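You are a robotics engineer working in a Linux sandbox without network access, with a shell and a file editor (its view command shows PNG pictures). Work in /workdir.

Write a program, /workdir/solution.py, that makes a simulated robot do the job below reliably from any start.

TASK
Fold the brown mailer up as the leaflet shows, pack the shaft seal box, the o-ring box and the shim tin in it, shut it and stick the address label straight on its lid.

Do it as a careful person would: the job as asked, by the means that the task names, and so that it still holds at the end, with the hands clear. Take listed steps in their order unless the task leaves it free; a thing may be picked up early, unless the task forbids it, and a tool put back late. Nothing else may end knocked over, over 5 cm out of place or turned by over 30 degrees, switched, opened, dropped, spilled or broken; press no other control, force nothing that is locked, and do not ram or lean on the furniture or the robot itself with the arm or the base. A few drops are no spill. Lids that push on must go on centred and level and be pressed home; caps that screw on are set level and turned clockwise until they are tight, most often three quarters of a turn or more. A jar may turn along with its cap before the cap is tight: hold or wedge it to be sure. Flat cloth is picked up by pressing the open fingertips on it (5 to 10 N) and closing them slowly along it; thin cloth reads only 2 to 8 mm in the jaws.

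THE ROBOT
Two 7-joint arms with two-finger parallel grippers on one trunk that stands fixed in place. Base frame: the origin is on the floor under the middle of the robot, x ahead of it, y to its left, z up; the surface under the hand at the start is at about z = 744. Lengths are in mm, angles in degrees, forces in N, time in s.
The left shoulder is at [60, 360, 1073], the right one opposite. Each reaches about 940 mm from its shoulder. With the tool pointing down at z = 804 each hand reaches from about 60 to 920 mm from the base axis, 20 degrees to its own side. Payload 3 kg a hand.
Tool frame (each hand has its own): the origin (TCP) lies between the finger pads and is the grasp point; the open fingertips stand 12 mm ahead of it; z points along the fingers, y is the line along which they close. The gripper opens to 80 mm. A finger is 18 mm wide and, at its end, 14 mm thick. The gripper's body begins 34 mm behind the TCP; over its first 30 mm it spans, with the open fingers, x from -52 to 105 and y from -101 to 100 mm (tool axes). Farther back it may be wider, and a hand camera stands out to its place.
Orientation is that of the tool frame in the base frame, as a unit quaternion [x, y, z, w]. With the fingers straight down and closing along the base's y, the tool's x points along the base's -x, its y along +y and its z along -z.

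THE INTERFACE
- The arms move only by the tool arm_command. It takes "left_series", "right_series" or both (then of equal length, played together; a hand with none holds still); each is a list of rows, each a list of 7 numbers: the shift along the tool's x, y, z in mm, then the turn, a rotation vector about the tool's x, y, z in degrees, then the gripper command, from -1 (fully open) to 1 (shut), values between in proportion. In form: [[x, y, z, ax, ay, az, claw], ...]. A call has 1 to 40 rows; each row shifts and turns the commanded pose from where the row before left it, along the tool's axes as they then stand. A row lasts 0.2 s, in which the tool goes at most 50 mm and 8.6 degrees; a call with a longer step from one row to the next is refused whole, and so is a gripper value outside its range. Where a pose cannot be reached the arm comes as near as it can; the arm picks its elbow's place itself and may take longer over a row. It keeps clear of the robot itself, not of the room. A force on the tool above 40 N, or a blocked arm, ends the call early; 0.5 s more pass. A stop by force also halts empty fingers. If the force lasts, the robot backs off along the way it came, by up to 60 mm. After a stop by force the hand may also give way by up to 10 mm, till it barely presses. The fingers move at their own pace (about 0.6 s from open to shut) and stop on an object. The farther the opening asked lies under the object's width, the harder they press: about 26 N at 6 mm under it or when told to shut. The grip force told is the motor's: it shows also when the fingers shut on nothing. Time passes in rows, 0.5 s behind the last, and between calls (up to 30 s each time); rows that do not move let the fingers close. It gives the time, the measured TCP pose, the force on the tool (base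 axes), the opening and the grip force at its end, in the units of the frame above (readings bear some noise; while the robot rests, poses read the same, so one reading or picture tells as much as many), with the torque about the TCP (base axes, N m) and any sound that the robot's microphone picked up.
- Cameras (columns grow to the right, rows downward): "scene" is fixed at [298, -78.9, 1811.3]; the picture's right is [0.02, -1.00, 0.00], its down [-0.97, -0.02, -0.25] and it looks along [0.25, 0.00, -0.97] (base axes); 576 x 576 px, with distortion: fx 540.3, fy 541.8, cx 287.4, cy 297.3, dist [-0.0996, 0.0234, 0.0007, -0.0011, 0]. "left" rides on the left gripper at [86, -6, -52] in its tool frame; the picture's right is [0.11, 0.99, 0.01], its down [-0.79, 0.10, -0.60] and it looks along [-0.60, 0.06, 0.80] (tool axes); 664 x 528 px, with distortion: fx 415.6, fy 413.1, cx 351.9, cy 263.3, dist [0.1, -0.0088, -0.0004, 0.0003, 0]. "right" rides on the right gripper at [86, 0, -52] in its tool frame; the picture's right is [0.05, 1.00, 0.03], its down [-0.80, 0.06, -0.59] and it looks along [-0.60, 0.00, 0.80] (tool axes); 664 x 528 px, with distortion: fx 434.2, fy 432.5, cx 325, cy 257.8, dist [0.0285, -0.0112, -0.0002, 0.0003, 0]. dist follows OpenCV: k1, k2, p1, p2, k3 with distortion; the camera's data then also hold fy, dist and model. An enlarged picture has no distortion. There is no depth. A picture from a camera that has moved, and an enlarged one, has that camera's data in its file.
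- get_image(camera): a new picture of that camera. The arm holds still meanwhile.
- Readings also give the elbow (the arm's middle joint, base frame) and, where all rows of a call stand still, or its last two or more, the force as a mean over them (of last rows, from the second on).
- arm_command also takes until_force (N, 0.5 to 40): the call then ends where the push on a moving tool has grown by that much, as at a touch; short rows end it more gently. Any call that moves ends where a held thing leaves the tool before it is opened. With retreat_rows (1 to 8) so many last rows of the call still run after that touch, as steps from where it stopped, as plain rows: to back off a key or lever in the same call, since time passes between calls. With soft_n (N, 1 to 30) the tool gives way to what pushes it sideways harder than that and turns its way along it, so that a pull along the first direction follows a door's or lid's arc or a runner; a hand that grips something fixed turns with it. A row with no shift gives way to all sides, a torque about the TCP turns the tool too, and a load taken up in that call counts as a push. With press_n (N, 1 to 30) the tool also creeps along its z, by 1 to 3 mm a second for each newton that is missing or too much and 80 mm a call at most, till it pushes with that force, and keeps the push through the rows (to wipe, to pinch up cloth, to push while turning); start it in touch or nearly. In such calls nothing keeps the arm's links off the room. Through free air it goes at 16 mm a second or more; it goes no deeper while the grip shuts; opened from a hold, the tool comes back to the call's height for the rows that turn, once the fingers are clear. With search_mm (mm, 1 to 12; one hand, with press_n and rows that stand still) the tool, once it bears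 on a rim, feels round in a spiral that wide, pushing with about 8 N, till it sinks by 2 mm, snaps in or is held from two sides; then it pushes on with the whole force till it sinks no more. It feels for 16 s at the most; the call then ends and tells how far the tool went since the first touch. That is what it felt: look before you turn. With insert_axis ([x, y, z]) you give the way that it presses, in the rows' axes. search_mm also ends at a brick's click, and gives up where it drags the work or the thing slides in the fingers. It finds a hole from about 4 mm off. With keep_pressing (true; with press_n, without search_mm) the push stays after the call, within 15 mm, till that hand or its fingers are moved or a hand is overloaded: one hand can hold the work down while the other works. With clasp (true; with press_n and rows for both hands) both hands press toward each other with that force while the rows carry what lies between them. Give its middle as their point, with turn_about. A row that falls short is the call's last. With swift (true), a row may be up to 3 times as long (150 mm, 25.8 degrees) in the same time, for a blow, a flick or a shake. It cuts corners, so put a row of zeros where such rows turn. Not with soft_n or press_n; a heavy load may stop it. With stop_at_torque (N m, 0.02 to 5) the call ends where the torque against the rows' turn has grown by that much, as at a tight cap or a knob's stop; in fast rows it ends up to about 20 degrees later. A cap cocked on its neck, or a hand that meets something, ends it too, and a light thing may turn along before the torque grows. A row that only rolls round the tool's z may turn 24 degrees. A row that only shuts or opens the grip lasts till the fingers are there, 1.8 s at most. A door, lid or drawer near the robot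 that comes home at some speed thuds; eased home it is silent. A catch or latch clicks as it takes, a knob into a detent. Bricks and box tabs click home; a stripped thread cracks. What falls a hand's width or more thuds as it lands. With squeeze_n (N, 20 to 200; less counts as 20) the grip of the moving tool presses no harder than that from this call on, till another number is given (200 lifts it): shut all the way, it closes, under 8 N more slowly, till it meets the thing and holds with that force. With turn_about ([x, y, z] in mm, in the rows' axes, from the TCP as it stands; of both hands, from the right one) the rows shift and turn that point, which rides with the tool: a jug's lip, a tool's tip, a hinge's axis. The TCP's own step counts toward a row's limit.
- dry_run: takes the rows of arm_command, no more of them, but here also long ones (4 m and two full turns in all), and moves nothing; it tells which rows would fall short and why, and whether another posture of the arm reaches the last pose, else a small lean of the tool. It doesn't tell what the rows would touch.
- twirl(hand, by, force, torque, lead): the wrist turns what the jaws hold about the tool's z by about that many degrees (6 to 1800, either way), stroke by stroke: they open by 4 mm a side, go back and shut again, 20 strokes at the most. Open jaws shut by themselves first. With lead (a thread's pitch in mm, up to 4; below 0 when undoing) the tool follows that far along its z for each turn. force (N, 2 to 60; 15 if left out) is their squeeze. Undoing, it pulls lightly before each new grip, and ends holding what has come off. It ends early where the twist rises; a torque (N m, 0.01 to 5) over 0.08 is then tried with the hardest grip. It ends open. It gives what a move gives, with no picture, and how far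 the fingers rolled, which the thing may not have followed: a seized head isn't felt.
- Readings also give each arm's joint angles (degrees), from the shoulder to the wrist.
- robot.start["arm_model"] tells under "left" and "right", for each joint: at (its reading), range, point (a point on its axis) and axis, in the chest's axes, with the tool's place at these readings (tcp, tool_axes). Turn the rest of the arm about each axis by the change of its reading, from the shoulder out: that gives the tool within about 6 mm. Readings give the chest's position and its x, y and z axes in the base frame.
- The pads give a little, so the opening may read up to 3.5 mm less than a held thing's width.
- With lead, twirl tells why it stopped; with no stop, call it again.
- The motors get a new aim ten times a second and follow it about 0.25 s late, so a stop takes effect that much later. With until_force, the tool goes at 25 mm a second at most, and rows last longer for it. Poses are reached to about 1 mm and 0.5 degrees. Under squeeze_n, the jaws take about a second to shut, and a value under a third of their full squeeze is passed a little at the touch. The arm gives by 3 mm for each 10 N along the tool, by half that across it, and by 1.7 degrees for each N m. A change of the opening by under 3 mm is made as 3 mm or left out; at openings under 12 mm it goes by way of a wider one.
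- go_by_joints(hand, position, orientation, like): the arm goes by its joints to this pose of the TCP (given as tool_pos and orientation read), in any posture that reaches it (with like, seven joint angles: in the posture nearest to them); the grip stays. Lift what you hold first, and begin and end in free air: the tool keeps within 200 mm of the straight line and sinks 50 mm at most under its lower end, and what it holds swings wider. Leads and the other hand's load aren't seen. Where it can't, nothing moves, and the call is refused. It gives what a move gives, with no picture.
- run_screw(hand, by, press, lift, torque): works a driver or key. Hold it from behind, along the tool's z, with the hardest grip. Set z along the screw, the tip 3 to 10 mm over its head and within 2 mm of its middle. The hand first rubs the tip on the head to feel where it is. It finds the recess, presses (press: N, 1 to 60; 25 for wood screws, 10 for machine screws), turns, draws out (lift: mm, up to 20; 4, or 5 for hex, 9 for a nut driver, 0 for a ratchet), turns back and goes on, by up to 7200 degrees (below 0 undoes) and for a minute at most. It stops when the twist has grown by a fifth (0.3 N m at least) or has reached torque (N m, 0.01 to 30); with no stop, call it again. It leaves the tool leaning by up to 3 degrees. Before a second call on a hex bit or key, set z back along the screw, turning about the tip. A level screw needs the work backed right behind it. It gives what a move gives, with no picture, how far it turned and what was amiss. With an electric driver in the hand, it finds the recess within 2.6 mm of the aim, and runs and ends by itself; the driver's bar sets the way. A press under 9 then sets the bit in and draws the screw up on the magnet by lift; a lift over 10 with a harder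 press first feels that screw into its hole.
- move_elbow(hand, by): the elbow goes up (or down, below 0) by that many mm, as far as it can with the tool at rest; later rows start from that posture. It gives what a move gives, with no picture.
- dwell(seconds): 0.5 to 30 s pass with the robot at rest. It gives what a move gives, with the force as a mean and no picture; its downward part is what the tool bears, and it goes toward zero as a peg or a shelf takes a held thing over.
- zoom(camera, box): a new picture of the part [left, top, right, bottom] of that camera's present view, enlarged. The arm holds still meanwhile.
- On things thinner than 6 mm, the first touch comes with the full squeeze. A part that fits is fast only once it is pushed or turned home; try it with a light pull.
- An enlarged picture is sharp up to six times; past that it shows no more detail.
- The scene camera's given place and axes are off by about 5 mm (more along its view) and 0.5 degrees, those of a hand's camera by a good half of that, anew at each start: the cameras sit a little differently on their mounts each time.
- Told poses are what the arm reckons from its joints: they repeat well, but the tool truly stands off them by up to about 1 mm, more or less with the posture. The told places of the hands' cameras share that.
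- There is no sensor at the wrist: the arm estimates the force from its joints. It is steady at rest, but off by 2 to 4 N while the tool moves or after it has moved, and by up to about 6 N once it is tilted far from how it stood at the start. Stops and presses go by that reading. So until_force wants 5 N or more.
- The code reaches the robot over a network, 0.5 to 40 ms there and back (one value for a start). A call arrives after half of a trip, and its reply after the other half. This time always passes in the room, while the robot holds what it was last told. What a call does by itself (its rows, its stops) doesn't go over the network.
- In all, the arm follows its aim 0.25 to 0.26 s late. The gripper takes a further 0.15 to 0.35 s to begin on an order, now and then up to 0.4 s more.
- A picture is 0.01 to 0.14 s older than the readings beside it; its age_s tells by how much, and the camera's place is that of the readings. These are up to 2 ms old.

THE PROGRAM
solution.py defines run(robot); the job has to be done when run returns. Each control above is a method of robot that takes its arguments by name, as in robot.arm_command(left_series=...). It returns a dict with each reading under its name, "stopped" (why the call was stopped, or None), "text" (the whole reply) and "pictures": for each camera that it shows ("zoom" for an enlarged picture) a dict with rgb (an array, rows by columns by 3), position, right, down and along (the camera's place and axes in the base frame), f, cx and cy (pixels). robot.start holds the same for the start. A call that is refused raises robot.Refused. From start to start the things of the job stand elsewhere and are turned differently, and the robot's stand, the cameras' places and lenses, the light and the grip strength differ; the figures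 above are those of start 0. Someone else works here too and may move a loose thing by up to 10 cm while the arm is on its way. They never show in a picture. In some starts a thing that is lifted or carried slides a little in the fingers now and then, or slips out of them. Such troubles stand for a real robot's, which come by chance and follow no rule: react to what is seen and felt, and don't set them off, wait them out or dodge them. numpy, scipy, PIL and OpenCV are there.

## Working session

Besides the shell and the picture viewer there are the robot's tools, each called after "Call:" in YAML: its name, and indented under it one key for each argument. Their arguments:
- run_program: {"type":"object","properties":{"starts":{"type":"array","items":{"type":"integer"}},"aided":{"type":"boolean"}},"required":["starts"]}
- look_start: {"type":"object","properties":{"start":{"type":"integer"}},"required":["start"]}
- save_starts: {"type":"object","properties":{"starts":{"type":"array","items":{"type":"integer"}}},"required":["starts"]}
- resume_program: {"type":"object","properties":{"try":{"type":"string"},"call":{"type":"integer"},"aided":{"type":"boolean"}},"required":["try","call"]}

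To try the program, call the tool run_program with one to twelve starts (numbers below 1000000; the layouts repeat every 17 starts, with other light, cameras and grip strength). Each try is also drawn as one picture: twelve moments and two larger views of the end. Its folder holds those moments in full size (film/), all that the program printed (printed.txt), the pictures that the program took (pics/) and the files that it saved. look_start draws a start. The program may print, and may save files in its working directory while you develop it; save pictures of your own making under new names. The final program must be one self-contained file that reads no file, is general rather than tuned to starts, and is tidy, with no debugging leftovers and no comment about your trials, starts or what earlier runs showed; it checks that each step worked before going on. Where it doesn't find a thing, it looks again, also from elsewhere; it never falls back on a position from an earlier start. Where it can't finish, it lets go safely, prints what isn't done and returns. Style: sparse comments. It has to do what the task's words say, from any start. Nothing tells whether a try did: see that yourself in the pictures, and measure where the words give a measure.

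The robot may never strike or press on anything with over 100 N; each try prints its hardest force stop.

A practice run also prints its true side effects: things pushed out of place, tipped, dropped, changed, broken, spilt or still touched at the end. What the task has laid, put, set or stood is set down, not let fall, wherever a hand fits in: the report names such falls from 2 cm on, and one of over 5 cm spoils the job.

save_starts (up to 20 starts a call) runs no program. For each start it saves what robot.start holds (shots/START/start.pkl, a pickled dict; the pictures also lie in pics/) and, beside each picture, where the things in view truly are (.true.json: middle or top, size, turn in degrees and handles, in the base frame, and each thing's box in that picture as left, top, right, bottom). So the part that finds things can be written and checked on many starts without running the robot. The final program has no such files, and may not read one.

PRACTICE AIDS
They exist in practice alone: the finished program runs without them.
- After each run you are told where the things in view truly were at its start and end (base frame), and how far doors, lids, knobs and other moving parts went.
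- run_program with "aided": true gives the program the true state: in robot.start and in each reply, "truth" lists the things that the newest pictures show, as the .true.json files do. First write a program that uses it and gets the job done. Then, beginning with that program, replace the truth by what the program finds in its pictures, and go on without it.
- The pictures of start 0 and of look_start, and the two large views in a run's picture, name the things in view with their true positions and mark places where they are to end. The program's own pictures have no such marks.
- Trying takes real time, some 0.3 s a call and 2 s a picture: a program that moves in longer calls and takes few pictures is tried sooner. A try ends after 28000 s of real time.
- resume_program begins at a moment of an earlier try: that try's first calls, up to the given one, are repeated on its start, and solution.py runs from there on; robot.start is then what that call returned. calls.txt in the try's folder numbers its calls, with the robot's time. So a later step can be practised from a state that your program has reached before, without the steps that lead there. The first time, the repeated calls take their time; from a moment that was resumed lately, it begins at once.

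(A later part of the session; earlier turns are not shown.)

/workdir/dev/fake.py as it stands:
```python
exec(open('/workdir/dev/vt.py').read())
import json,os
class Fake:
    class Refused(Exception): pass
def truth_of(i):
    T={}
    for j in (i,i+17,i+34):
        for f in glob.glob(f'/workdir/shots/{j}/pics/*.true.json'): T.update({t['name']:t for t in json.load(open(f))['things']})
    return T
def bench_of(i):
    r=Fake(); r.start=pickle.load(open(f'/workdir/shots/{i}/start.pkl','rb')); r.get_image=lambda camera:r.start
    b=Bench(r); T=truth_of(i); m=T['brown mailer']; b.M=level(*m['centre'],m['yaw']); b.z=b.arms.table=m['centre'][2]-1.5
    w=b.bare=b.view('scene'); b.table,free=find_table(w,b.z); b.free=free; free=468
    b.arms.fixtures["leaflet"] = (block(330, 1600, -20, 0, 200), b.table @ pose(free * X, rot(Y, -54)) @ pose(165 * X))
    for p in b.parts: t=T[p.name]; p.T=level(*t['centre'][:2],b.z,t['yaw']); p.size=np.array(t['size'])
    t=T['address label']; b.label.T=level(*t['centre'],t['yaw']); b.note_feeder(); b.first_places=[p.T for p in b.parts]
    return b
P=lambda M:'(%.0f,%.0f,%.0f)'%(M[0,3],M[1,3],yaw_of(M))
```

```bash
cd /workdir && cat src/c_vision.py; cat dev/hook.py; cat dev/build.py dev/last.sh dev/mv.sh; cat tmp/x1.py
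```

```text
# ---------------------------------------------------------------- vision

def brownness(rgb):
    red, green = np.log(rgb[..., 0] / rgb[..., 1]), np.log(rgb[..., 1] / rgb[..., 2])
    return np.clip(np.minimum(red + green, 3 * np.minimum(red, green) + 0.15) / 0.52, 0, 1)


def without_print(image):
    return cv2.morphologyEx(np.clip(image, 0, 1), cv2.MORPH_CLOSE, np.ones((13, 13)))


def purpleness(rgb):
    red, green, blue = np.log(rgb + 0.04).transpose(2, 0, 1)
    return without_print(np.minimum(red + blue - 2 * green, 2 * (red - green)) / 0.55 - 0.1)


def greenness(rgb):
    red, green, blue = np.log(rgb + 0.04).transpose(2, 0, 1)
    return without_print(np.minimum(green - red, 2 * (green - blue)) / 0.5 - 0.1)


def paleness(rgb):
    return np.clip(rgb[..., 0], 0, 1.6)


def tinness(rgb):
    """High on the tin's cream top, low on its blue rim."""
    return 3 * np.clip(np.log(rgb[..., 0] / rgb[..., 2]), -0.2, 0.08) + 0.55 * np.clip(rgb[..., 2], 0.6, 1.1)


class View:
    """An undistorted picture, its colours given as multiples of the table's."""

    def __init__(self, camera, picture, mount, balls):
        self.camera, self.balls = camera, balls
        axes = np.column_stack([picture[k] for k in ("right", "down", "along")])
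        self.told = pose(picture["position"], Rotation.from_matrix(axes).as_matrix())
        self.C = self.told @ nudge(mount)
        self.f = np.array([picture["f"], picture.get("fy", picture["f"])])
        self.centre = np.array([picture["cx"], picture["cy"]])
        rgb = np.asarray(picture["rgb"], np.float32) + 4
        self.size = np.array(rgb.shape[1::-1])
        if picture.get("dist") is not None:
            K = np.array([[self.f[0], 0, self.centre[0]], [0, self.f[1], self.centre[1]], [0, 0, 1]])
            maps = cv2.initUndistortRectifyMap(K, np.array(picture["dist"]), None, K, rgb.shape[1::-1], cv2.CV_32F)
            rgb = cv2.remap(rgb, *maps, cv2.INTER_LINEAR, borderMode=cv2.BORDER_REPLICATE)
        self.rgb = cv2.GaussianBlur(rgb, (0, 0), 0.6)

    def usual_colour(self, points):
        seen = points[self.sees(points)]
        return np.median(self.sample(self.rgb, seen) if len(seen) > 30 else self.rgb.reshape(-1, 3), 0)

    def project(self, points):
        P = apply(inv(self.C), points)
        return P[..., :2] / np.maximum(P[..., 2:], 1) * self.f + self.centre

    def sample(self, image, points):
        uv = self.project(points).astype(np.float32)
        out = cv2.remap(image, uv.reshape(len(uv), -1, 2), None, cv2.INTER_LINEAR, borderMode=cv2.BORDER_REPLICATE)
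        return out.reshape(uv.shape[:-1] + image.shape[2:])

    def sees(self, points):
        """Which points lie in the picture and are not hidden by the robot."""
        uv = self.project(points)
        rays = unit(points - self.C[:3, 3])
        balls = self.balls[:, :3] - self.C[:3, 3]
        tangent = (balls ** 2).sum(1) - (self.balls[:, 3] + 3) ** 2
        hidden = rays @ balls[tangent > 0].T > np.sqrt(tangent[tangent > 0])
        return ((uv > 8) & (uv < self.size - 9)).all(-1) & ~hidden.any(-1)

    def plan(self, frame, xs, ys):
        """The picture laid on a plane, indexed by x and y, and where it is seen."""
        grid = apply(frame, np.stack(np.meshgrid(xs, ys, [0], indexing="ij"), -1)[:, :, 0])
        return self.sample(self.rgb, grid), self.sees(grid)

    def contour(self, body):
        """Points on each slab's outline in this view: the slab's number, the point, the way out."""
        eye, rows = self.C[:3, 3], []
        for k, (slab, T) in enumerate(body):
            sight = apply(inv(T), eye) - slab.edge
            on = (sight * slab.side).sum(1) * (sight * slab.face).sum(1) < 0
            out = unit(np.cross(np.cross(slab.side[on], slab.face[on]), sight[on]))
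            out *= np.sign((out * (slab.side + slab.face)[on]).sum(1))[:, None]
            rows.append((np.full(on.sum(), k), apply(T, slab.edge[on]), out @ T[:3, :3].T))
        index, points, out = map(np.concatenate, zip(*rows))
        seen = self.sees(points)
        return index[seen], points[seen], out[seen]

    def covered(self, body, points, through=False):
        """Which points lie behind the body; with `through`, also those in front of it."""
        eye = self.C[:3, 3]
        if through:
            points = eye + 5 * (points - eye)
        hidden = np.zeros(points.shape[:-1], bool)
        for slab, T in body:
            hidden |= slab.hides(apply(inv(T), eye), apply(inv(T), points))
        return hidden

    def edges(self, body, image, reach, behind=()):
        """How far outside the body's outline the image steps down, point by point."""
        index, points, out = self.contour(body)
        free = ~self.covered(body, points + 0.3 * out, True) & ~self.covered(body, points + 4 * out, True)
        free &= ~self.covered(behind, points)
        index, points, out = index[free], points[free], out[free]
        pixel = np.linalg.norm(points - self.C[:3, 3], axis=1) / self.f[0]
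        if not len(points):
            return index, points, out, pixel, pixel, pixel
        n = int(min(reach / np.median(pixel), 60)) + 4
        offsets = np.arange(-n, n + 1) * pixel[:, None]
        profile = self.sample(image, points[:, None] + offsets[..., None] * out[:, None])
        drop = (profile[:, :-4] + profile[:, 1:-3] - profile[:, 3:-1] - profile[:, 4:]) / 2
        best = 1 + (drop * (1 - 0.4 * np.abs(np.linspace(-1, 1, 2 * n - 3))))[:, 1:-1].argmax(1)
        a, b, c = (drop[np.arange(len(best)), best + i] for i in (-1, 0, 1))
        found = best + 2 - n + np.clip((c - a) / np.maximum(4 * b - 2 * a - 2 * c, 1e-6), -1, 1)
        return index, points, out, found * pixel, b, pixel


def fit(views, colour, build, guess, spread, reaches=(12, 6, 3, 2), behind=(), mounts=None):
    """Moves the body build(x) onto its outline in the views.

    Gives x, the share of the outline that was found where it should be, and the outline's seen points.
    With mounts(x), the cameras' own offsets are fitted too.
    """
    guess, spread = np.array(guess, float), np.array(spread, float)
    images = [colour(view.rgb) for view in views]

    def cameras(x):
        return [view.told @ nudge(mounts(x)[view.camera]) if mounts else view.C for view in views]

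    def scaled(body):
        return np.array([T * np.r_[slab.corners.max(0) - slab.corners.min(0), 1] for slab, T in body])

    def residuals(x):
        frames = scaled(build(x))
        return np.concatenate([np.einsum("ni,nij,nj->n", plane @ inv(C), frames[index], local)
                               for C, (index, local, plane) in zip(cameras(x), marks)])

    x = guess.copy()
    for reach in reaches:
        body, marks, strength, noise = build(x), [], [], []
        inverse = np.linalg.inv(scaled(body))
        for view, image, view.C in zip(views, images, cameras(x)):
            index, points, out, offset, drop, pixel = view.edges(body, image, reach, behind)
            local = np.einsum("nij,nj->ni", inverse[index], np.c_[points, np.ones(len(points))])
            marks.append((index, local, np.c_[out, -(out * points).sum(1) - offset] @ view.C))
            strength.append(np.clip((drop - 0.1) / 0.2, 0, 1))
            noise.append(0.5 + 0.5 * pixel)
        strength, noise = np.concatenate(strength), np.concatenate(noise)
        if len(noise) < 12:
            return guess, 0.0, 0
        r = residuals(x)
        J = np.transpose([(residuals(x + 0.01 * e) - r) / 0.01 for e in np.eye(len(x))])
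        change = np.zeros(len(x))
        for scale in (reach, reach / 2, reach / 4, reach / 4):
            w = strength / (2 * noise) ** 2 / (1 + ((r + J @ change) / np.maximum(scale, noise)) ** 2) ** 2
            change = np.linalg.solve(J.T * w @ J + np.diag(spread ** -2), (guess - x) / spread ** 2 - J.T * w @ r)
        x += change
    return x, np.mean((strength > 0.3) & (np.abs(r + J @ change) < 1 + noise)), len(noise)


def search(view, colour, body, around, span, yaws, mm, margin, count=1):
    """The likeliest level poses of a body within `span` of a point, with their scores, best first."""
    xs, ys = (np.arange(-v, v, mm) for v in span)
    rgb, seen = view.plan(pose(around), xs, ys)
    image = np.where(seen, colour(rgb) - 0.5, 0).astype(np.float32)
    eye, scores = view.C[:3, 3] - around, []
    for yaw in yaws:
        shadows = [apply(level(0, 0, 0, yaw) @ T, slab.corners) - eye for slab, T in body]
        shadows = [(eye - P * eye[2] / P[:, 2:])[:, [1, 0]] / mm for P in shadows]
        n = int(np.abs(np.vstack(shadows)).max() + margin / mm) + 2
        mask = np.ones((2 * n + 1, 2 * n + 1), np.uint8)
        for P in shadows:
            cv2.fillConvexPoly(mask, cv2.convexHull(np.round(8 * (P + n)).astype(np.int32)), 0, shift=3)
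        inside = cv2.dilate(mask, None) == 0
        ring = (mask > 0) & (cv2.distanceTransform(mask, cv2.DIST_L2, 3) <= margin / mm)
        scores.append(cv2.filter2D(image, -1, inside / inside.sum() - ring / ring.sum(),
                                   borderType=cv2.BORDER_CONSTANT))
    best, which, found = np.max(scores, 0), np.argmax(scores, 0), []
    for _ in range(count):
        i, j = np.unravel_index(best.argmax(), best.shape)
        found.append((float(best[i, j]), np.r_[around + [xs[i], ys[j], 0], yaws[which[i, j]]]))
        cv2.circle(best, (int(j), int(i)), int(30 / mm), -1, -1)
    return found


def find_table(view, z):
    """The table's frame, on its front edge with x pointing inward, and how deep it is free."""
    xs, ys, lines = np.arange(190, 1050, 2), np.arange(-350, 560, 8), []
    for yaw in np.arange(-25, 25.1, 0.5):
        rgb, seen = view.plan(level(0, 0, z, yaw), xs, ys)
        seen &= np.subtract.outer(xs * cs(yaw)[0], ys * cs(yaw)[1]) > 190
        shade = np.log(rgb) @ [[0.33, 2, 1], [0.33, -2, 1], [0.33, 0, -2]]
        rise = np.clip(shade[3:] - shade[:-3], -0.08, 0.08) * (seen[3:] & seen[:-3])[..., None]
        front = np.linalg.norm(rise[:, ys > -150].mean(1), axis=1) * (xs[3:] < 520)
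        lines.append((front.max(), yaw, front, rise))
    top, yaw, front, rise = max(lines, key=lambda line: line[0])
    near = np.flatnonzero((front > 0.6 * top) & (np.abs(xs[3:] - xs[3 + front.argmax()]) < 25))
    edge = xs[near[-1]]
    rear = cv2.dilate(np.linalg.norm(cv2.blur(rise, (5, 1)), axis=2), np.ones((3, 1)))
    rear = cv2.erode(rear, np.ones((1, 28)), borderValue=0).max(1) * (xs[3:] > edge + 300)
    return level(0, 0, z, yaw) @ pose(edge * X), xs[np.argmax(rear > 0.5 * rear.max())] - edge


def scan(views, M, folds, name, angles):
    """The angle at which one fold, with all that hangs on it, best explains the pictures."""
    moving = [name]
    for other, panel in PANELS.items():
        if panel[0] in moving:
            moving.append(other)
    scores = np.zeros(len(angles))
    for i, angle in enumerate(angles):
        body = mailer_body(M, {**folds, name: angle})
        for view in views:
            _, points, out = view.contour([part for part, other in zip(body, PANELS) if other in moving])
            if len(points):
                rgb = view.sample(view.rgb, points[:, None] + np.arange(-4.5, 5, 1.5)[:, None] * out[:, None])
                contrast = np.abs(np.log(rgb[:, 3:-1] / rgb[:, 1:-3])).max((1, 2))
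                shown, free = ~view.covered(body, points + 0.5 * out), ~view.covered(body, points + 4 * out, True)
                brown = brownness(rgb) > 0.45
                scores[i] += (shown * (np.clip(contrast / 0.25, 0, 1) - 0.5)).sum()
                scores[i] -= 1.5 * (~brown[:, :3].any(1) | free & brown[:, -2:].all(1)).sum()
    return float(angles[np.argmax(scores - 0.05 * np.abs(angles - folds[name]))])


# ======== development hook ========
import builtins, pickle, base64, traceback, time as _time
np.set_printoptions(precision=1, suppress=True, linewidth=250)
_log = open('log.txt', 'w'); _moves = open('moves.txt', 'w')
def print(*a):
    import sys
    if str(a[0]).startswith('Trying'): a = ('  #%d !!' % R.n, a[0].split(': ',1)[1], *[f.name for f in traceback.extract_tb(sys.exc_info()[2])][2:-2])
    if str(a[0]).startswith('Not done'): a = ('NOT DONE',)
    builtins.print(*a, file=_log, flush=True)
TN = {'front':'front wall','back':'back wall','lid':'lid','tuck':'tuck flap'}; SN = {'front':'F','back':'B','lid':'L','tuck':'T'}
for _s,_n in ((1,'right'),(-1,'left')):
    for a,b,c in (('front ear','front ear','fe'),('back ear','back ear','be'),('wing','lid wing','w'),('side','outer wall','s'),('rim','wall top','r'),('liner','inner wall','i')):
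        TN[a,_s] = _n+' '+b; SN[a,_s] = c+_n[0].upper()
class Proxy:
    def __init__(s, robot):
        s.r = robot; s.start = dict(robot.start); s.Refused = robot.Refused; s.n = 0; s.truth = {}; s.t = 0; s.eat(robot.start)
    def eat(s, r):
        t = r.get('truth') or []
        for x in (t['things'] if isinstance(t, dict) else t): s.truth[x['name']] = {**x, 'n': s.n}
        s.t = r.get('time', s.t)
    def __getattr__(s, name):
        def call(**k):
            r = getattr(s.r, name)(**k); s.n += 1; s.eat(r)
            if r.get('heard') and 'click' not in r['heard']: print('  #%d heard' % s.n, r['heard'])
            if r.get('stopped'): print('  #%d STOP' % s.n, r['stopped'].replace('stopped in ','').replace('the force on the tool passed its limit at ','').split('(the readings')[0].split(';')[0][:100])
            if 'out of reach' in r['text']: print('  #%d SHORT' % s.n, [(h, I(r[h+'_joint angles']), r['text'].split(h+' hand out of reach')[1].split('\n')[0].split('(',1)[-1][-90:]) for h in HANDS if h+' hand out of reach' in r['text']])
            if 'left_tool_pos' in r:
                Mi = np.eye(4) if B.M is None else inv(B.M); o = ''
                for h in HANDS:
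                    T = pose(r[h+'_tool_pos'], Rotation.from_quat(r[h+'_orientation']).as_matrix())
                    o += ' %s%s f%s g%.0f j%.0f' % (h[0].upper() if h+'_series' in k or k.get('hand')==h else h[0], I(apply(Mi@T, 12*Z)), I(Mi[:3,:3]@r[h+'_ft_force']), r[h+'_grip_width'], B.arms.chain[h].slack(np.array(r[h+'_joint angles'])))
                m = s.truth.get('brown mailer'); f = s.folds(s.n)
                if m and m['n']==s.n: o += ' M%s/%.0f t%s' % (I(apply(Mi, m['centre'])), wrap(m['yaw']+yaw_of(Mi)), m['tilt'])
                last = getattr(s, 'last', None) if 'last' in s.__dict__ else {}
                o += ' ' + ' '.join('%s%.0f' % (SN[k], v) for k, v in f.items() if abs(v-last.get(k,0)) > 1.5)
                s.last = {**last, **{k:v for k,v in f.items() if abs(v-last.get(k,0)) > 1.5}}
                builtins.print('#%d %s%s' % (s.n, '' if name=='arm_command' else name, o), file=_moves, flush=True)
            return r
        return call
    def folds(s, since):
        return {k: s.truth['brown mailer '+v]['now'] for k, v in TN.items() if s.truth.get('brown mailer '+v, {'n':-9})['n'] >= since}
def I(v): return '(' + ','.join('%.0f' % x for x in v) + ')'
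def PM(M): return I([*M[:2,3], yaw_of(M)])
LOOKS = []; VIEWS = []
def wrap_method(cls, name):
    def deco(f):
        old = getattr(cls, name); setattr(cls, name, lambda self, *a, **k: f(old, self, *a, **k))
    return deco
@wrap_method(Bench, 'view')
def _(old, b, *a, **k):
    v = old(b, *a, **k); v.n = R.n; VIEWS.append(dict(n=R.n, camera=v.camera, mount=b.mounts[v.camera], white=b.white[v.camera], balls=v.balls, truth={k:t for k,t in R.truth.items() if not k.startswith('brown mailer ')})); return v
@wrap_method(Bench, 'fit_mailer')
def _(old, b, *a, **k):
    r = old(b, *a, **k); b.shares.append(r[0]); return r
@wrap_method(Bench, 'look')
def _(old, b, doubtful=()):
    n0, v0, M0, f0 = R.n, len(VIEWS), b.M, dict(b.folds); b.shares = []
    try: old(b, doubtful)
    finally:
        tf = R.folds(n0); m = R.truth.get('brown mailer'); o = ''
        LOOKS.append(dict(n=n0, views=VIEWS[v0:], M=M0, folds=f0, doubtful=doubtful, z=b.z, true=tf, m=m, behind=[*b.part_bodies(), *b.arms.fixtures.values()][:0], result=(b.M, dict(b.folds))))
        if m and m['n'] >= n0:
            e = np.r_[apply(inv(b.M), m['centre'])[:2], wrap(m['yaw']-yaw_of(b.M))]
            if np.abs(e).max() > 1.5 or m['tilt']: o += ' ERR%s t%s' % (e, m['tilt'])
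        mv = np.concatenate(step(M0, b.M))[[0,1,5]]
        if np.abs(mv).max() > 2: o += ' moved' + I(mv)
        for k, v in b.folds.items():
            bad = k in tf and abs(tf[k]-v) > (12 if k[0] in ('rim','liner') else 4)
            if k in (doubtful or {}) or bad: o += ' %s%.0f' % (SN[k], v) + ('/%.0f' % tf[k] if k in tf else '') + '!'*bool(bad)
        if o or min(b.shares or [0]) < 0.8: print('  #%d look %s%s' % (n0, ','.join('%.2f' % x for x in b.shares), o))
@wrap_method(Thing, 'find')
def _(old, t, views, *a, **k):
    ok = old(t, views, *a, **k); tr = R.truth.get(t.name); o = ''
    if ok and tr:
        e = np.r_[apply(t.T, t.size[2]/2*Z) - tr['centre'], wrap(yaw_of(t.T)-tr['yaw'], t.period or 1e-3)]; es = t.size - tr['size']
        if np.abs(e).max() > 3 or np.abs(es[not t.period:]).max() > 3: o = 'err %s size %s' % (I(e), I(es))
    if o or not ok: print('  #%d find %s %s %s' % (R.n, t.name, ok, o))
    return ok
@wrap_method(Bench, 'route')
def _(old, b, goal):
    if PM(goal) != getattr(b, 'last_goal', ''): print('  #%d route %s -> %s' % (R.n, PM(b.M), PM(goal)))
    b.last_goal = PM(goal); return old(b, goal)
@wrap_method(Bench, 'free_spot')
def _(old, b, part, *a):
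    T = old(b, part, *a); print('  #%d aside %s %s -> %s' % (R.n, part.name, PM(part.T), PM(T))); return T
IK = []
@wrap_method(Arms, 'play')
def _(old, a, paths, options):
    q0 = {h: a.joints(h) for h in paths}
    try: return old(a, paths, options)
    finally:
        if not a.reading['stopped']: IK.extend((h, q0[h], np.array(p, np.float32), a.joints(h)) for h, p in paths.items())
def dump(b):
    S = {k: getattr(b, k, None) for k in ('mounts','white','z','M','table','folds','first_places')}
    S['things'] = [(t.T, t.size) for t in b.parts+[b.label]]; S['loose'] = [p in b.loose for p in b.parts]
    S['arms'] = dict(aim=b.arms.aim, gap=b.arms.gap, table=b.arms.table)
    S['fix'] = {k: (v[0].corners, v[1]) for k, v in b.arms.fixtures.items()}
    S['start'] = {k: R.start[k] for k in ('arm_model','chest position','chest axes')}; S['n'] = R.n
    S['reading'] = {k: v for k, v in b.arms.reading.items() if k not in ('pictures','truth')}
    return S
_persist = persist
def persist(bench, name, *a):
    i = [s[0] for s in _plan(bench)].index(name)
    print('[%d] #%d t%.0f' % (i, R.n, R.t), PM(bench.table)+' z%.1f' % bench.z if i==1 else '')
    pickle.dump({**dump(bench), 'step': i}, open('state_%d.pkl' % i, 'wb'))
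    if i > LAST: raise SystemExit
    return _persist(bench, name, *a)
_plan, _run, _Bench = plan, run, Bench
def run(robot):
    global R, B, plan, Bench
    R = Proxy(robot); first = 0
    if STATE:
        S = pickle.loads(base64.b64decode(STATE)); R.n = S['n']; first = S['step']
        R.start = {**S['reading'], **R.start, **S['start']}; R.start['pictures'] = R.get_image(camera='scene')['pictures']
    B = _Bench(R); Bench = lambda robot: B; Bench.survey = _Bench.survey
    if STATE:
        for k in ('mounts','white','z','M','table','folds','first_places'): setattr(B, k, S[k])
        for t, (T, size) in zip(B.parts+[B.label], S['things']): t.T, t.size = T, size
        B.loose = [p for p, l in zip(B.parts, S['loose']) if l]; B.arms.__dict__.update(S['arms'])
        B.arms.fixtures = {k: (Slab(c[:, :2], c[:,2].min(), c[:,2].max(), 50), T) for k, (c, T) in S['fix'].items()}
        B.bare = B.view('scene')
    plan = lambda b: _plan(b)[first:]
    t0 = _time.time()
    try: _run(R)
    except SystemExit: pass
    except BaseException: print(traceback.format_exc()[-900:])
    print('end #%d t%.0f cpu %.0f real %.0f' % (R.n, R.t, _time.process_time(), _time.time()-t0))
    pickle.dump(dict(looks=LOOKS, views=VIEWS, ik=IK), open('looks.pkl', 'wb'))
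import sys,glob,base64,pickle
# build.py final | LAST [try step]
src=''.join(open(f).read() for f in sorted(glob.glob('/workdir/src/*.py')))
if sys.argv[1]!='final':
    st=None
    if len(sys.argv)>2:
        raw=open(glob.glob(f'/workdir/runs/{sys.argv[2]}/state_{sys.argv[3]}.pkl')[0],'rb').read(); st=base64.b64encode(raw); print('resume at call',pickle.loads(raw)['n'])
    src+=f'\nLAST={sys.argv[1]}\nSTATE={st!r}\n'+open('/workdir/dev/hook.py').read()
if len(sys.argv)>4: src+=open(sys.argv[4]).read()
compile(src,'solution.py','exec'); open('/workdir/solution.py','w').write(src)
#!/bin/bash
cd /workdir; n=$(ls runs | tail -1 | cut -c1-3); for d in runs/${n}_*; do echo $d; cat $d/log.txt; done
#!/bin/bash
awk -v a=$2 -v b=$3 '{n=substr($1,2)+0; if(n>=a&&n<=b)print}' /workdir/runs/$1/moves.txt | sed 's/-0\b/0/g' | cut -c1-200

def fine(script, n=2):
    out=[]
    for role,way,how in script:
        if way is None: out.append((role,way,how)); continue
        way=np.reshape(way,(-1,4,4))
        for i in range(0,len(way),n): out.append((role,way[i:i+n],how if i+n>=len(way) else {k:v for k,v in how.items() if k!='rest'}))
    return out
def fold_side(bench, side):
    folds, crew = bench.folds, Crew(bench, side); bench.loose=[]; bench.best_place=lambda m:(bench.M,0)
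    crew.take(lambda: front_grip(folds["front"]), [])
    crew.play([hold(arc(front_grip, crew.front, 87) + [up(front_grip(87), -4)], mm=5, rest=1)])
    crew.play(fine(ear_script(-1, 87),8)); crew.play(fine(ear_script(1, 88)))
    def push(a): return hand(59*Y+rot(X,a)@[40,218,-1.5],(1,0),(10,0),(0,-20,12))
    crew.play([work([hand((200,50,280),(1,-1)),up(push(76),50)],gap=40),work(push(76))])
    for a in (96,102,108,114):
        crew.play([work(arc(push,76,a,4),rest=20),work(arc(push,a,82,4))])
    raise SystemExit
```

```bash
cd /workdir && cat dev/kin.py; ls; ls runs 2>/dev/null | tail -5
```

```text
exec(open('/workdir/dev/fake.py').read())
import traceback; V=os.environ.get('V')
def I(v): return '('+','.join('%d'%round(x) for x in v)+')'
def sim(i,last=99):
    b=bench_of(i); r=b.robot; A=b.arms; rd=dict(r.start); out=[]; st=dict(slack=99,room=99,rows=0,miss=0,m2=0); hold_w=[3]
    def put(h,q):
        T=A.chain[h].forward(q[None])[0][0]; rd[h+'_joint angles']=q; rd[h+'_tool_pos']=T[:3,3]; rd[h+'_orientation']=Rotation.from_matrix(T[:3,:3]).as_quat()
    def cmd(**k):
        rd.update(stopped=None,text='',heard='click')
        paths={}
        for h in HANDS:
            if h+'_series' in k:
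                T=A.aim[h]; p=[]
                for row in k[h+'_series']: T=T@nudge(np.array(row[:6])); p.append(T)
                paths[h]=p
        pass
        for h,p in paths.items():
            q,m=A.chain[h].follow(A.joints(h),p); put(h,q[-1]); st['slack']=min(st['slack'],A.chain[h].slack(q).min()); st['miss']=max(st['miss'],m.max())
            T2=A.chain[h].forward(q)[0]; m=np.array([np.linalg.norm(np.concatenate(step(a,c))*[1,1,1,5,5,5]) for a,c in zip(T2,p)])
            if m.max()>st['m2']:
                j=m.argmax(); st['m2']=m.max(); L=inv(b.M)@p[j]; fr=[f.name for f in traceback.extract_stack()]
                st['what']='%s%s %s cam%s z%s q%s'%(h[0],'T' if 'travel' in fr else '',I(L[:3,3]),I(10*L[:2,0]),I(10*L[:2,2]),I(q[j]))
            rd[h+'_grip_width']=max(A.gap[h],hold_w[0] if h=='left' else 3)
        st['rows']+=len(p)+2.5
        return dict(rd)
    def gbj(hand,position,orientation,like): put(hand,np.array(like)); return dict(rd)
    r.arm_command=cmd; r.go_by_joints=gbj; b.look=lambda d=None:None; b.view=lambda *a:None
    def find(t,views,around,span,behind=(),lift=.3):
        if lift>=1 and np.linalg.norm(around[:2]-b.M[:2,3])<40: t.T=pose(around,b.M[:3,:3])
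        return True
    Thing.find=find
    og=b.grasp
    def grasp(p): o=og(p); hold_w[0]=o[2]; return o
    b.grasp=grasp; osd=b.set_down
    def sd(*a): osd(*a); hold_w[0]=3; out.append('a')
    b.set_down=sd; orr=b.route
    def route(g): return orr(g)
    obp=b.best_place
    def bp(*a):
        o=obp(*a)
        if o[1]>6 or V: out.append(' c%.0f%s'%(o[1],P(o[0])))
        return o
    b.best_place=bp; osw=A.sweep
    def sw(paths):
        balls,room=osw(paths); j=room.argmin()
        if room[j]<st['room']:
            st['room']=room[j]; who='arms'
            for h in paths:
                for k,f in A.fixtures.items():
                    if clearance(balls[h][j:j+1],[f])[0]<=room[j]+1e-6: who=k+str(int(np.argmin(f[0].distance(apply(inv(f[1]),balls[h][j,:,:3]))-balls[h][j,:,3])))
            st['who']=who+('T' if 'travel' in [f.name for f in traceback.extract_stack()] else '')+''.join(h[0]+I((inv(b.M)@(paths[h][j] if h in paths else A.aim[h]))[:3,3]) for h in HANDS)
        return balls,room
    A.sweep=sw
    b.route=route; b.overview(); b.stand_back()
    for k,(name,act,*d) in list(enumerate(plan(b)))[1:last+1]:
        st.update(slack=99,room=99,miss=0,m2=0); out.append(f'[{k}]')
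        try: act(b,*d)
        except Trouble as e:
            out.append('FAIL %s %s'%(e,[(f.name,f.lineno) for f in traceback.extract_tb(e.__traceback__)][1:-2])+st['who']); break
        if st['m2']>4: out.append('\n    miss%.0f %s'%(st['m2'],st['what']))
        if st['room']<5: out.append(' r%.0f %s '%(st['room'],st['who']))
    print(i,'t%.0f'%(st['rows']/5),''.join(out),flush=True)
if __name__=='__main__':
    for i in eval(sys.argv[1]): sim(i,int(sys.argv[2]) if len(sys.argv)>2 else 99)
__pycache__
dev
pics
runs
shots
solution.py
src
start0
tmp
070_start14
070_start2
071_start14
072_start14
073_start14
```

View /workdir/start0/pics/000_scene.png

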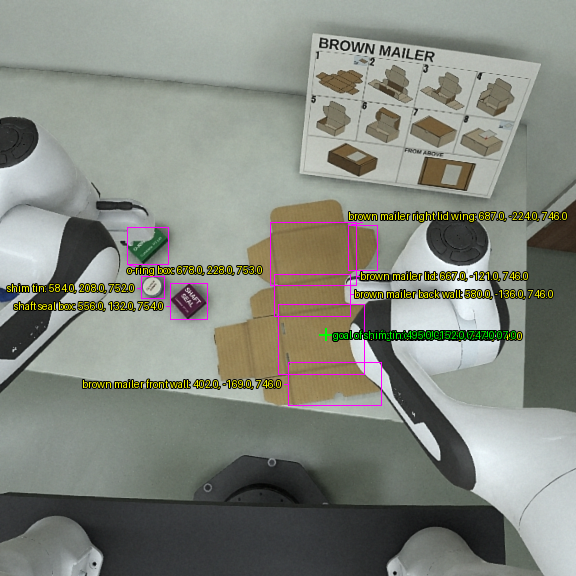

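```bash
cd /workdir && sed -i 's/; bench.loose=\[\]; bench.best_place=lambda m:(bench.M,0)//; s/folds\["front"\]), \[\])/folds["front"]), ear_script(-1, 88) + ear_script(1, 88))/' tmp/x1.py && python3 dev/build.py 12 070_start14 3 tmp/x1.py && grep -n "crew.take" tmp/x1.py
```

```text
resume at call 144
11:    crew.take(lambda: front_grip(folds["front"]), ear_script(-1, 88) + ear_script(1, 88))
```

Call:
resume_program:
  try: "070_start14"
  call: 144
  aided: true

```text
start 14: the program ran to its end; ended at 535 s after 172 calls; force stops 0; side effects: none; picture: runs/074_start14/film.png
truly, at the start (base frame, mm): brown mailer middle [509.0, -57.0, 746.0], turned -81.0 degrees; shaft seal box middle [648.0, 323.0, 754.0], turned 12.0 degrees; brown mailer inside top [512.0, -56.0, 747.0], turned -81.0 degrees; o-ring box middle [796.0, 110.0, 752.0], turned 170.0 degrees; shim tin middle [636.0, 228.0, 753.0], turned 161.0 degrees; address label middle [618.0, -300.0, 819.0], turned -106.0 degrees; label feeder middle [656.0, -311.0, 782.0], turned -106.0 degrees; brown mailer right inner wall middle [539.0, -249.0, 746.0], turned to 0.0 degrees (shut 90.0, open 0.0); brown mailer right wall top middle [533.0, -215.0, 746.0], turned to 0.0 degrees (shut 90.0, open 0.0); brown mailer right outer wall middle [528.0, -180.0, 746.0], turned to -0.0 degrees (shut 90.0, open 0.0); brown mailer right back ear middle [615.0, -158.0, 746.0], turned to 0.0 degrees (shut 90.0, open 0.0); brown mailer right front ear middle [439.0, -186.0, 746.0], turned to -0.0 degrees (shut 90.0, open 0.0); brown mailer right lid wing middle [703.0, -133.0, 746.0], turned to 0.0 degrees (shut 90.0, open 0.0); brown mailer back wall middle [598.0, -43.0, 746.0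], turned to -0.0 degrees (shut 90.0, open 0.0); brown mailer left inner wall middle [478.0, 135.0, 746.0], turned to 0.0 degrees (shut 90.0, open 0.0); brown mailer front wall middle [419.0, -71.0, 746.0], turned to 0.0 degrees (shut 90.0, open 0.0)
truly, at the end (base frame, mm): brown mailer middle [522.0, 97.0, 746.0], turned -111.0 degrees; shaft seal box middle [679.0, 500.0, 754.0], turned 12.0 degrees; brown mailer inside top [526.0, 96.0, 747.0], turned -111.0 degrees; o-ring box middle [781.0, 420.0, 752.0], turned 170.0 degrees; shim tin middle [779.0, 321.0, 753.0], turned 161.0 degrees; address label middle [618.0, -300.0, 819.0], turned -106.0 degrees; brown mailer right lid wing middle [536.0, -22.0, 867.0], turned to 1.2 degrees (shut 90.0, open 0.0); brown mailer tuck flap middle [566.0, 80.0, 950.0], turned to 10.5 degrees (shut 90.0, open 0.0); brown mailer left lid wing middle [613.0, 174.0, 867.0], turned to 1.1 degrees (shut 90.0, open 0.0); label feeder middle [656.0, -311.0, 782.0], turned -106.0 degrees; brown mailer left front ear middle [502.0, 230.0, 775.0], turned to 0.0 degrees (shut 90.0, open 0.0); brown mailer lid middle [575.0, 76.0, 866.0], turned to 4.5 degrees (shut 90.0, open 0.0); brown mailer left inner wall middle [593.0, 278.0, 746.0], turned to 0.2 degrees (shut 90.0, open 0.0); brown mailer right back ear middle [520.0, -1.0, 777.0], turned to 83.9 degrees (shut 90.0, open 0.0); brown mailer right inner wall middle [451.0, -84.0, 746.0], turned to 0.0 degrees (shut 90.0, open 0.0); brown mailer left wall top middle [581.0, 246.0, 746.0], turned to -0.2 degrees (shut 90.0, open 0.0)
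truly, parts that move: brown mailer right inner wall turns from 90 (shut) to 0 (open) degrees: 0 at the start, -0.1 to 0 on the way, 0 at the end; brown mailer right wall top turns from 90 (shut) to 0 (open) degrees: 0 at the start, 0 to 0.6 on the way, 0.6 at the end; brown mailer right outer wall turns from 90 (shut) to 0 (open) degrees: -0 at the start, -0.1 to -0 on the way, 0 at the end; brown mailer right back ear turns from 90 (shut) to 0 (open) degrees: 0 at the start, -12.8 to 147.3 on the way, 83.9 at the end; brown mailer right front ear turns from 90 (shut) to 0 (open) degrees: -0 at the start, -0 to 151.9 on the way, 89.5 at the end; brown mailer right lid wing turns from 90 (shut) to 0 (open) degrees: 0 at the start, 0 to 1.2 on the way, 1.2 at the end; brown mailer back wall turns from 90 (shut) to 0 (open) degrees: -0 at the start, -0 to 93.3 on the way, 92.3 at the end; brown mailer left inner wall turns from 90 (shut) to 0 (open) degrees: 0 at the start, 0 to 0.2 on the way, 0.2 at the end
```

```bash
cd /workdir && dev/last.sh; dev/mv.sh $(ls runs | tail -1) 140 260 | sed 's/ j[0-9]*//g'
```

```text
runs/074_start14
[3] #146 t235 
  #146 route (492,13,-91) -> (560,100,-90)
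  #153 aside shim tin (636,227,0) -> (780,320,0)
  #164 aside shaft seal box (648,323,12) -> (680,500,12)
  #170 look 0.85 beL0/-13!
  #177 look 0.83 beL0/-13!
  #211 SHORT [('right', '(50,18,-10,114,15,43,-61)', 'row 10: the arm would meet the other arm; short by 14.0 mm and 0.0 degrees)')]
  #211 !! a pose was out of reach play go move <lambda>
  #215 look 0.07,0.24,0.71,0.72 moved(-1,-42,-17) L9/4! T0/10! beR-0/82!
  #221 look 0.64,0.64,0.56,0.60 L9/4! T0/10! beL0/-13!
  #229 look 0.61,0.61,0.54,0.58 L11/4! feR0/84! beL0/-13!
  #260 SHORT [('right', '(42,21,-4,106,13,47,-61)', 'row 7: the arm would meet the other arm; short by 12.0 mm and 0.0 degrees)')]
  #260 !! a pose was out of reach play go move <lambda>
  #265 look 0.71,0.73,0.73 moved(2,-3,-3) T1/10! feR0/88!
  #269 route (557,97,-93) -> (557,97,-93)
  #271 look 0.68,0.70,0.71 L12/4! T2/10! beL0/-13!
  #277 look 0.64,0.67,0.67 B83/88! L13/4! feR1/88! beL0/-13!
  #312 SHORT [('right', '(51,17,-11,115,15,42,-57)', 'row 9: the arm would meet the other arm; short by 5.0 mm and 0.0 degrees)')]
  #312 !! a pose was out of reach play go move <lambda>
NOT DONE
end #316 t534 cpu 19 real 717
#147  l(-284,-18,311) f(0,0,0) g80 R(285,-14,310) f(0,-1,0) g80 M(0,1,0)/0 t0 
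#148  L(-215,141,87) f(-1,-2,0) g80 r(285,-14,310) f(-1,-2,1) g80 M(0,1,0)/0 t0 B88 L4 beL-13
#150  L(-215,141,87) f(-1,-2,0) g60 r(285,-14,310) f(-1,-1,0) g80 M(0,1,0)/0 t0 
#151  L(-216,141,27) f(0,0,1) g60 r(285,-14,310) f(-1,-2,0) g80 M(0,1,0)/0 t0 
#152  L(-216,142,8) f(-2,-1,0) g60 r(285,-14,310) f(0,-3,0) g80 M(0,1,0)/0 t0 
#153  L(-216,142,7) f(-2,-1,0) g43 r(285,-14,310) f(0,-3,0) g80 M(0,1,0)/0 t0 
#154  L(-311,285,17) f(0,-1,0) g43 r(285,-14,310) f(0,-3,0) g80 M(0,1,0)/0 t0 
#155  L(-311,284,8) f(-2,-2,1) g43 r(285,-14,310) f(0,-3,0) g80 M(0,1,0)/0 t0 
#156  L(-311,284,8) f(-2,-2,1) g52 r(285,-14,310) f(0,-3,0) g80 M(0,1,0)/0 t0 
#157  L(-311,285,77) f(-1,-1,-1) g52 r(285,-14,310) f(-1,-1,0) g80 M(0,1,0)/0 t0 
#158  l(-311,285,77) f(-1,0,-1) g52 R(285,-14,310) f(0,-2,-1) g80 M(0,1,0)/0 t0 
#159  L(-311,153,88) f(0,-1,1) g80 r(285,-14,310) f(0,-2,0) g80 M(0,1,0)/0 t0 
#161  L(-312,153,88) f(0,-1,0) g65 r(285,-14,310) f(0,-1,0) g80 M(0,1,0)/0 t0 
#162  L(-311,153,29) f(1,-1,0) g65 r(285,-14,310) f(0,-1,0) g80 M(0,1,0)/0 t0 
#163  L(-313,153,8) f(0,0,2) g65 r(285,-14,310) f(0,-1,1) g80 M(0,1,0)/0 t0 
#164  L(-312,153,8) f(0,-1,2) g48 r(285,-14,310) f(0,-1,1) g80 M(0,1,0)/0 t0 
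#165  L(-490,182,18) f(0,-1,0) g48 r(285,-14,310) f(1,-1,0) g80 M(0,1,0)/0 t0 beR-13
#166  L(-490,182,8) f(-1,-2,3) g48 r(285,-14,310) f(1,-1,0) g80 M(0,1,0)/0 t0 
#167  L(-490,182,8) f(-1,-2,2) g57 r(285,-14,310) f(1,-1,0) g80 M(0,1,0)/0 t0 
#168  L(-490,182,77) f(-1,-1,-1) g57 r(285,-14,310) f(1,-1,0) g80 M(0,1,0)/0 t0 
#169  l(-489,182,78) f(0,-2,0) g57 R(285,-14,310) f(1,-1,0) g80 M(0,1,0)/0 t0 
#170  L(-80,-85,98) f(-1,-2,0) g44 r(285,-14,310) f(-1,-2,0) g80 M(0,1,0)/0 t0 F74
#174  L(-56,-68,35) f(-1,-3,1) g44 r(286,-14,311) f(1,-2,2) g80 M(-1,0,0)/0 t0 
#175  L(-56,-68,36) f(-1,-1,0) g3 r(285,-14,310) f(0,-2,1) g80 M(-1,1,0)/0 t0 
#176  L(-144,-3,36) f(-1,-2,1) g3 r(285,-14,310) f(-1,-3,1) g80 M(-88,66,0)/1 t0 B86
#177  l(-57,-69,36) f(-1,-1,0) g3 R(284,-17,310) f(0,-3,0) g80 M(-1,0,0)/0 t0 
#181  L(-56,-61,37) f(-2,-2,12) g3 r(284,-18,311) f(0,-2,-1) g80 M(0,0,0)/0 t0 F87
#182  l(-56,-61,37) f(0,-2,12) g3 R(206,-104,130) f(-1,0,1) g80 M(0,-1,0)/0 t0 
#183  l(-56,-61,37) f(1,-3,11) g3 R(178,-99,29) f(-1,-2,1) g80 M(0,0,0)/0 t0 
#184  l(-56,-61,37) f(0,-2,11) g3 R(157,-24,34) f(0,-4,-2) g80 M(-1,1,0)/1 t0 feR74
#185  l(-56,-61,37) f(-1,-2,12) g3 R(107,-31,34) f(-1,0,2) g80 M(0,-1,0)/0 t0 feR151
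#186  l(-56,-61,37) f(-1,-1,11) g3 R(177,-25,34) f(-1,0,0) g80 M(0,0,0)/0 t0 feR84
#187  l(-56,-61,37) f(-2,-2,12) g3 R(208,-24,114) f(-1,-1,-1) g80 M(0,0,0)/0 t0 
#188  l(-56,-61,37) f(-1,-1,13) g3 R(160,148,129) f(-1,-1,0) g80 M(0,0,0)/0 t0 
#189  l(-56,-61,37) f(-2,-2,12) g3 R(130,144,29) f(-1,-2,0) g80 M(0,0,0)/0 t0 
#190  l(-56,-61,37) f(-2,-1,11) g3 R(149,100,29) f(0,0,0) g80 M(0,0,0)/0 t0 B93 beR16
#191  l(-56,-61,37) f(0,0,10) g3 R(161,77,28) f(1,-2,1) g80 M(0,0,0)/0 t0 beR33
#192  l(-56,-61,37) f(-1,-1,11) g3 R(164,51,25) f(0,-1,1) g80 M(0,0,0)/0 t0 beR54
#193  l(-56,-61,37) f(-2,-1,11) g3 R(156,25,24) f(-2,-2,0) g80 M(0,0,0)/0 t0 beR76
#194  l(-56,-61,37) f(-2,-1,11) g3 R(141,20,24) f(-1,-1,-1) g80 M(0,0,0)/0 t0 beR96
#195  l(-57,-61,37) f(-2,-1,10) g3 R(128,17,23) f(0,-2,2) g80 M(0,0,0)/0 t0 beR116
#196  l(-57,-61,37) f(-1,-1,10) g3 R(115,20,23) f(1,-1,0) g80 M(-1,0,0)/0 t0 beR133
#197  l(-57,-61,37) f(-2,-1,10) g3 R(105,26,21) f(-1,-1,1) g80 M(-1,0,0)/0 t0 B81 beR147
#198  l(-57,-61,37) f(-2,0,9) g3 R(120,19,22) f(-2,-1,0) g80 M(-1,0,0)/0 t0 beR123
#199  l(-57,-61,37) f(-2,0,10) g3 R(134,18,23) f(-2,-1,1) g80 M(0,0,0)/0 t0 beR104
#200  l(-57,-61,37) f(-3,-1,11) g3 R(150,22,24) f(-1,-1,0) g80 M(0,0,0)/0 t0 beR86
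#201  l(-57,-61,37) f(-4,-2,12) g3 R(177,26,24) f(-2,-2,0) g80 M(0,0,0)/0 t0 beR82
#202  l(-57,-61,37) f(-3,-2,10) g3 R(207,26,103) f(-1,0,-1) g80 M(0,0,0)/0 t0 B77
#203  l(-57,-61,37) f(1,-1,10) g3 R(41,94,261) f(-1,-2,-1) g40 M(0,0,0)/0 t0 
#204  l(-56,-61,37) f(-2,-1,12) g3 R(40,93,211) f(0,-1,2) g40 M(0,0,0)/0 t0 
#205  l(-56,-61,37) f(-2,-2,12) g3 R(41,18,217) f(-2,-1,0) g40 M(0,0,0)/0 t0 B92
#206  l(-56,-61,37) f(-1,-1,11) g3 R(41,71,216) f(-2,0,1) g40 M(0,0,0)/0 t0 B88
#207  l(-56,-61,37) f(-1,-1,11) g3 R(40,-4,214) f(1,0,1) g40 M(0,0,1)/0 t1 B92 L12
#208  l(-56,-61,37) f(-1,-1,10) g3 R(40,70,216) f(0,-1,0) g40 M(0,0,0)/0 t0 B88 L4
#209  l(-56,-62,37) f(-4,-6,10) g3 R(42,-25,210) f(1,5,4) g41 M(1,-2,2)/-1 t3 B92 L13 T16
#210  l(-56,-61,36) f(-2,-1,10) g3 R(40,70,216) f(-1,-1,1) g40 M(0,0,0)/0 t0 B87 L4 T5
#211  l(-56,-62,36) f(-2,-6,10) g3 R(41,-30,208) f(0,7,4) g41 M(1,-2,3)/-1 t3 B92 L12 T26
#212  L(-57,-64,36) f(-1,0,0) g23 r(41,-33,206) f(1,-2,1) g40 M(5,-21,0)/-13 t0 F83 T12
#213  L(-285,-16,310) f(-1,-1,0) g80 r(40,-33,205) f(-1,-2,1) g40 M(-1,-42,0)/-17 t0 F74 L4 T10
#214  l(-284,-16,311) f(-1,-1,1) g80 R(284,-20,308) f(-2,-1,0) g80 M(-1,-42,0)/-17 t0 
#215 go_by_joints l(-284,-16,310) f(0,-1,1) g80 R(285,-18,310) f(-2,0,-1) g80 M(-1,-42,0)/-17 t0 
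#220  l(-279,-57,310) f(0,-1,1) g80 R(289,68,309) f(-1,-3,0) g80 M(0,0,0)/0 t0 
#221  L(-79,-86,99) f(-1,-1,0) g44 r(290,68,310) f(-1,-1,2) g80 M(0,0,0)/0 t0 B89
#226  L(-56,-68,36) f(0,-2,1) g44 r(289,68,310) f(0,-1,2) g80 M(0,0,0)/0 t0 
#227  L(-56,-68,36) f(0,-1,1) g3 r(289,68,310) f(0,-1,2) g80 M(-2,1,0)/1 t0 
#228  L(-45,-41,36) f(-1,-1,-1) g3 r(289,68,310) f(0,-2,1) g80 M(-12,41,0)/17 t0 B86
#229  l(-56,-68,36) f(-1,-1,0) g3 R(284,-17,311) f(0,-1,0) g80 M(0,0,0)/0 t0 
#234  L(-56,-61,37) f(-1,-1,9) g3 r(284,-18,312) f(0,-1,0) g80 M(-1,0,0)/0 t0 F87
#235  l(-56,-61,37) f(-2,-2,11) g3 R(207,-103,130) f(-1,-2,0) g80 M(-1,0,0)/0 t0 
#236  l(-57,-61,37) f(0,-2,10) g3 R(176,-99,29) f(0,-1,0) g80 M(-1,0,0)/0 t0 
#237  l(-57,-61,37) f(0,-3,11) g3 R(156,-24,34) f(-2,-1,1) g80 M(-1,1,0)/0 t0 
#238  l(-56,-61,37) f(-1,-3,12) g3 R(107,-31,34) f(-1,1,0) g80 M(-1,0,0)/0 t0 feR151
#239  l(-57,-61,36) f(-1,-2,11) g3 R(177,-25,34) f(-3,-1,0) g80 M(-1,1,0)/0 t0 feR88
#240  l(-57,-61,36) f(-2,-2,9) g3 R(208,-24,114) f(1,-1,0) g80 M(-1,1,0)/0 t0 
#241  l(-57,-61,36) f(0,-4,13) g3 R(161,149,128) f(0,-1,0) g80 M(-1,1,0)/0 t0 
#242  l(-57,-61,36) f(0,-3,12) g3 R(130,145,29) f(1,-2,0) g80 M(-1,1,0)/0 t0 
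#243  l(-57,-61,36) f(0,-2,10) g3 R(149,99,29) f(-1,-1,-1) g80 M(-1,1,0)/0 t0 
#244  l(-57,-61,36) f(0,-3,12) g3 R(161,77,27) f(0,-2,0) g80 M(-1,1,0)/0 t0 
#245  l(-57,-61,36) f(0,-1,11) g3 R(163,50,26) f(-1,-1,0) g80 M(-1,1,0)/0 t0 
#246  l(-57,-61,36) f(-1,-2,13) g3 R(155,26,25) f(-3,-1,-1) g80 M(-1,1,0)/0 t0 
#247  l(-57,-61,36) f(0,-1,11) g3 R(142,19,24) f(-1,0,-1) g80 M(-1,1,0)/0 t0 beR94
#248  l(-57,-61,36) f(0,-1,12) g3 R(129,17,24) f(1,-2,0) g80 M(-1,1,0)/0 t0 beR112
#249  l(-57,-61,36) f(0,-2,12) g3 R(116,19,23) f(0,0,0) g80 M(-1,1,0)/0 t0 beR129
#250  l(-57,-61,36) f(-1,-2,13) g3 R(105,26,22) f(-1,0,2) g80 M(-1,1,0)/0 t0 B78 beR144
#251  l(-57,-61,36) f(0,-2,13) g3 R(119,19,23) f(0,0,0) g80 M(-1,1,0)/0 t0 beR123
#252  l(-57,-61,36) f(-2,-2,12) g3 R(134,18,24) f(-3,0,0) g80 M(-1,1,0)/0 t0 beR103
#253  l(-57,-61,36) f(-1,-2,12) g3 R(148,22,25) f(-2,-1,0) g80 M(-1,1,0)/0 t0 beR86
#254  l(-57,-61,36) f(-1,-2,12) g3 R(177,26,24) f(0,-1,-1) g80 M(-1,1,0)/0 t0 beR84
#255  l(-57,-61,36) f(-1,-1,10) g3 R(208,26,104) f(-2,-1,-1) g80 M(-1,1,0)/0 t0 
#256  l(-57,-61,36) f(1,-1,12) g3 R(41,93,262) f(0,-1,-1) g40 M(-1,1,0)/0 t0 
#257  l(-57,-61,36) f(1,-1,12) g3 R(40,93,212) f(-1,-1,0) g40 M(-1,1,0)/0 t0 
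#258  l(-57,-61,36) f(0,-1,12) g3 R(41,17,217) f(0,-1,1) g40 M(-1,1,0)/0 t0 B92
#259  l(-57,-61,36) f(0,-3,13) g3 R(40,71,217) f(-1,-2,2) g40 M(-1,1,0)/0 t0 B86
#260  l(-57,-61,36) f(-1,-2,12) g3 R(40,7,217) f(-1,-1,0) g40 M(-1,1,0)/0 t0 B92 L7
```

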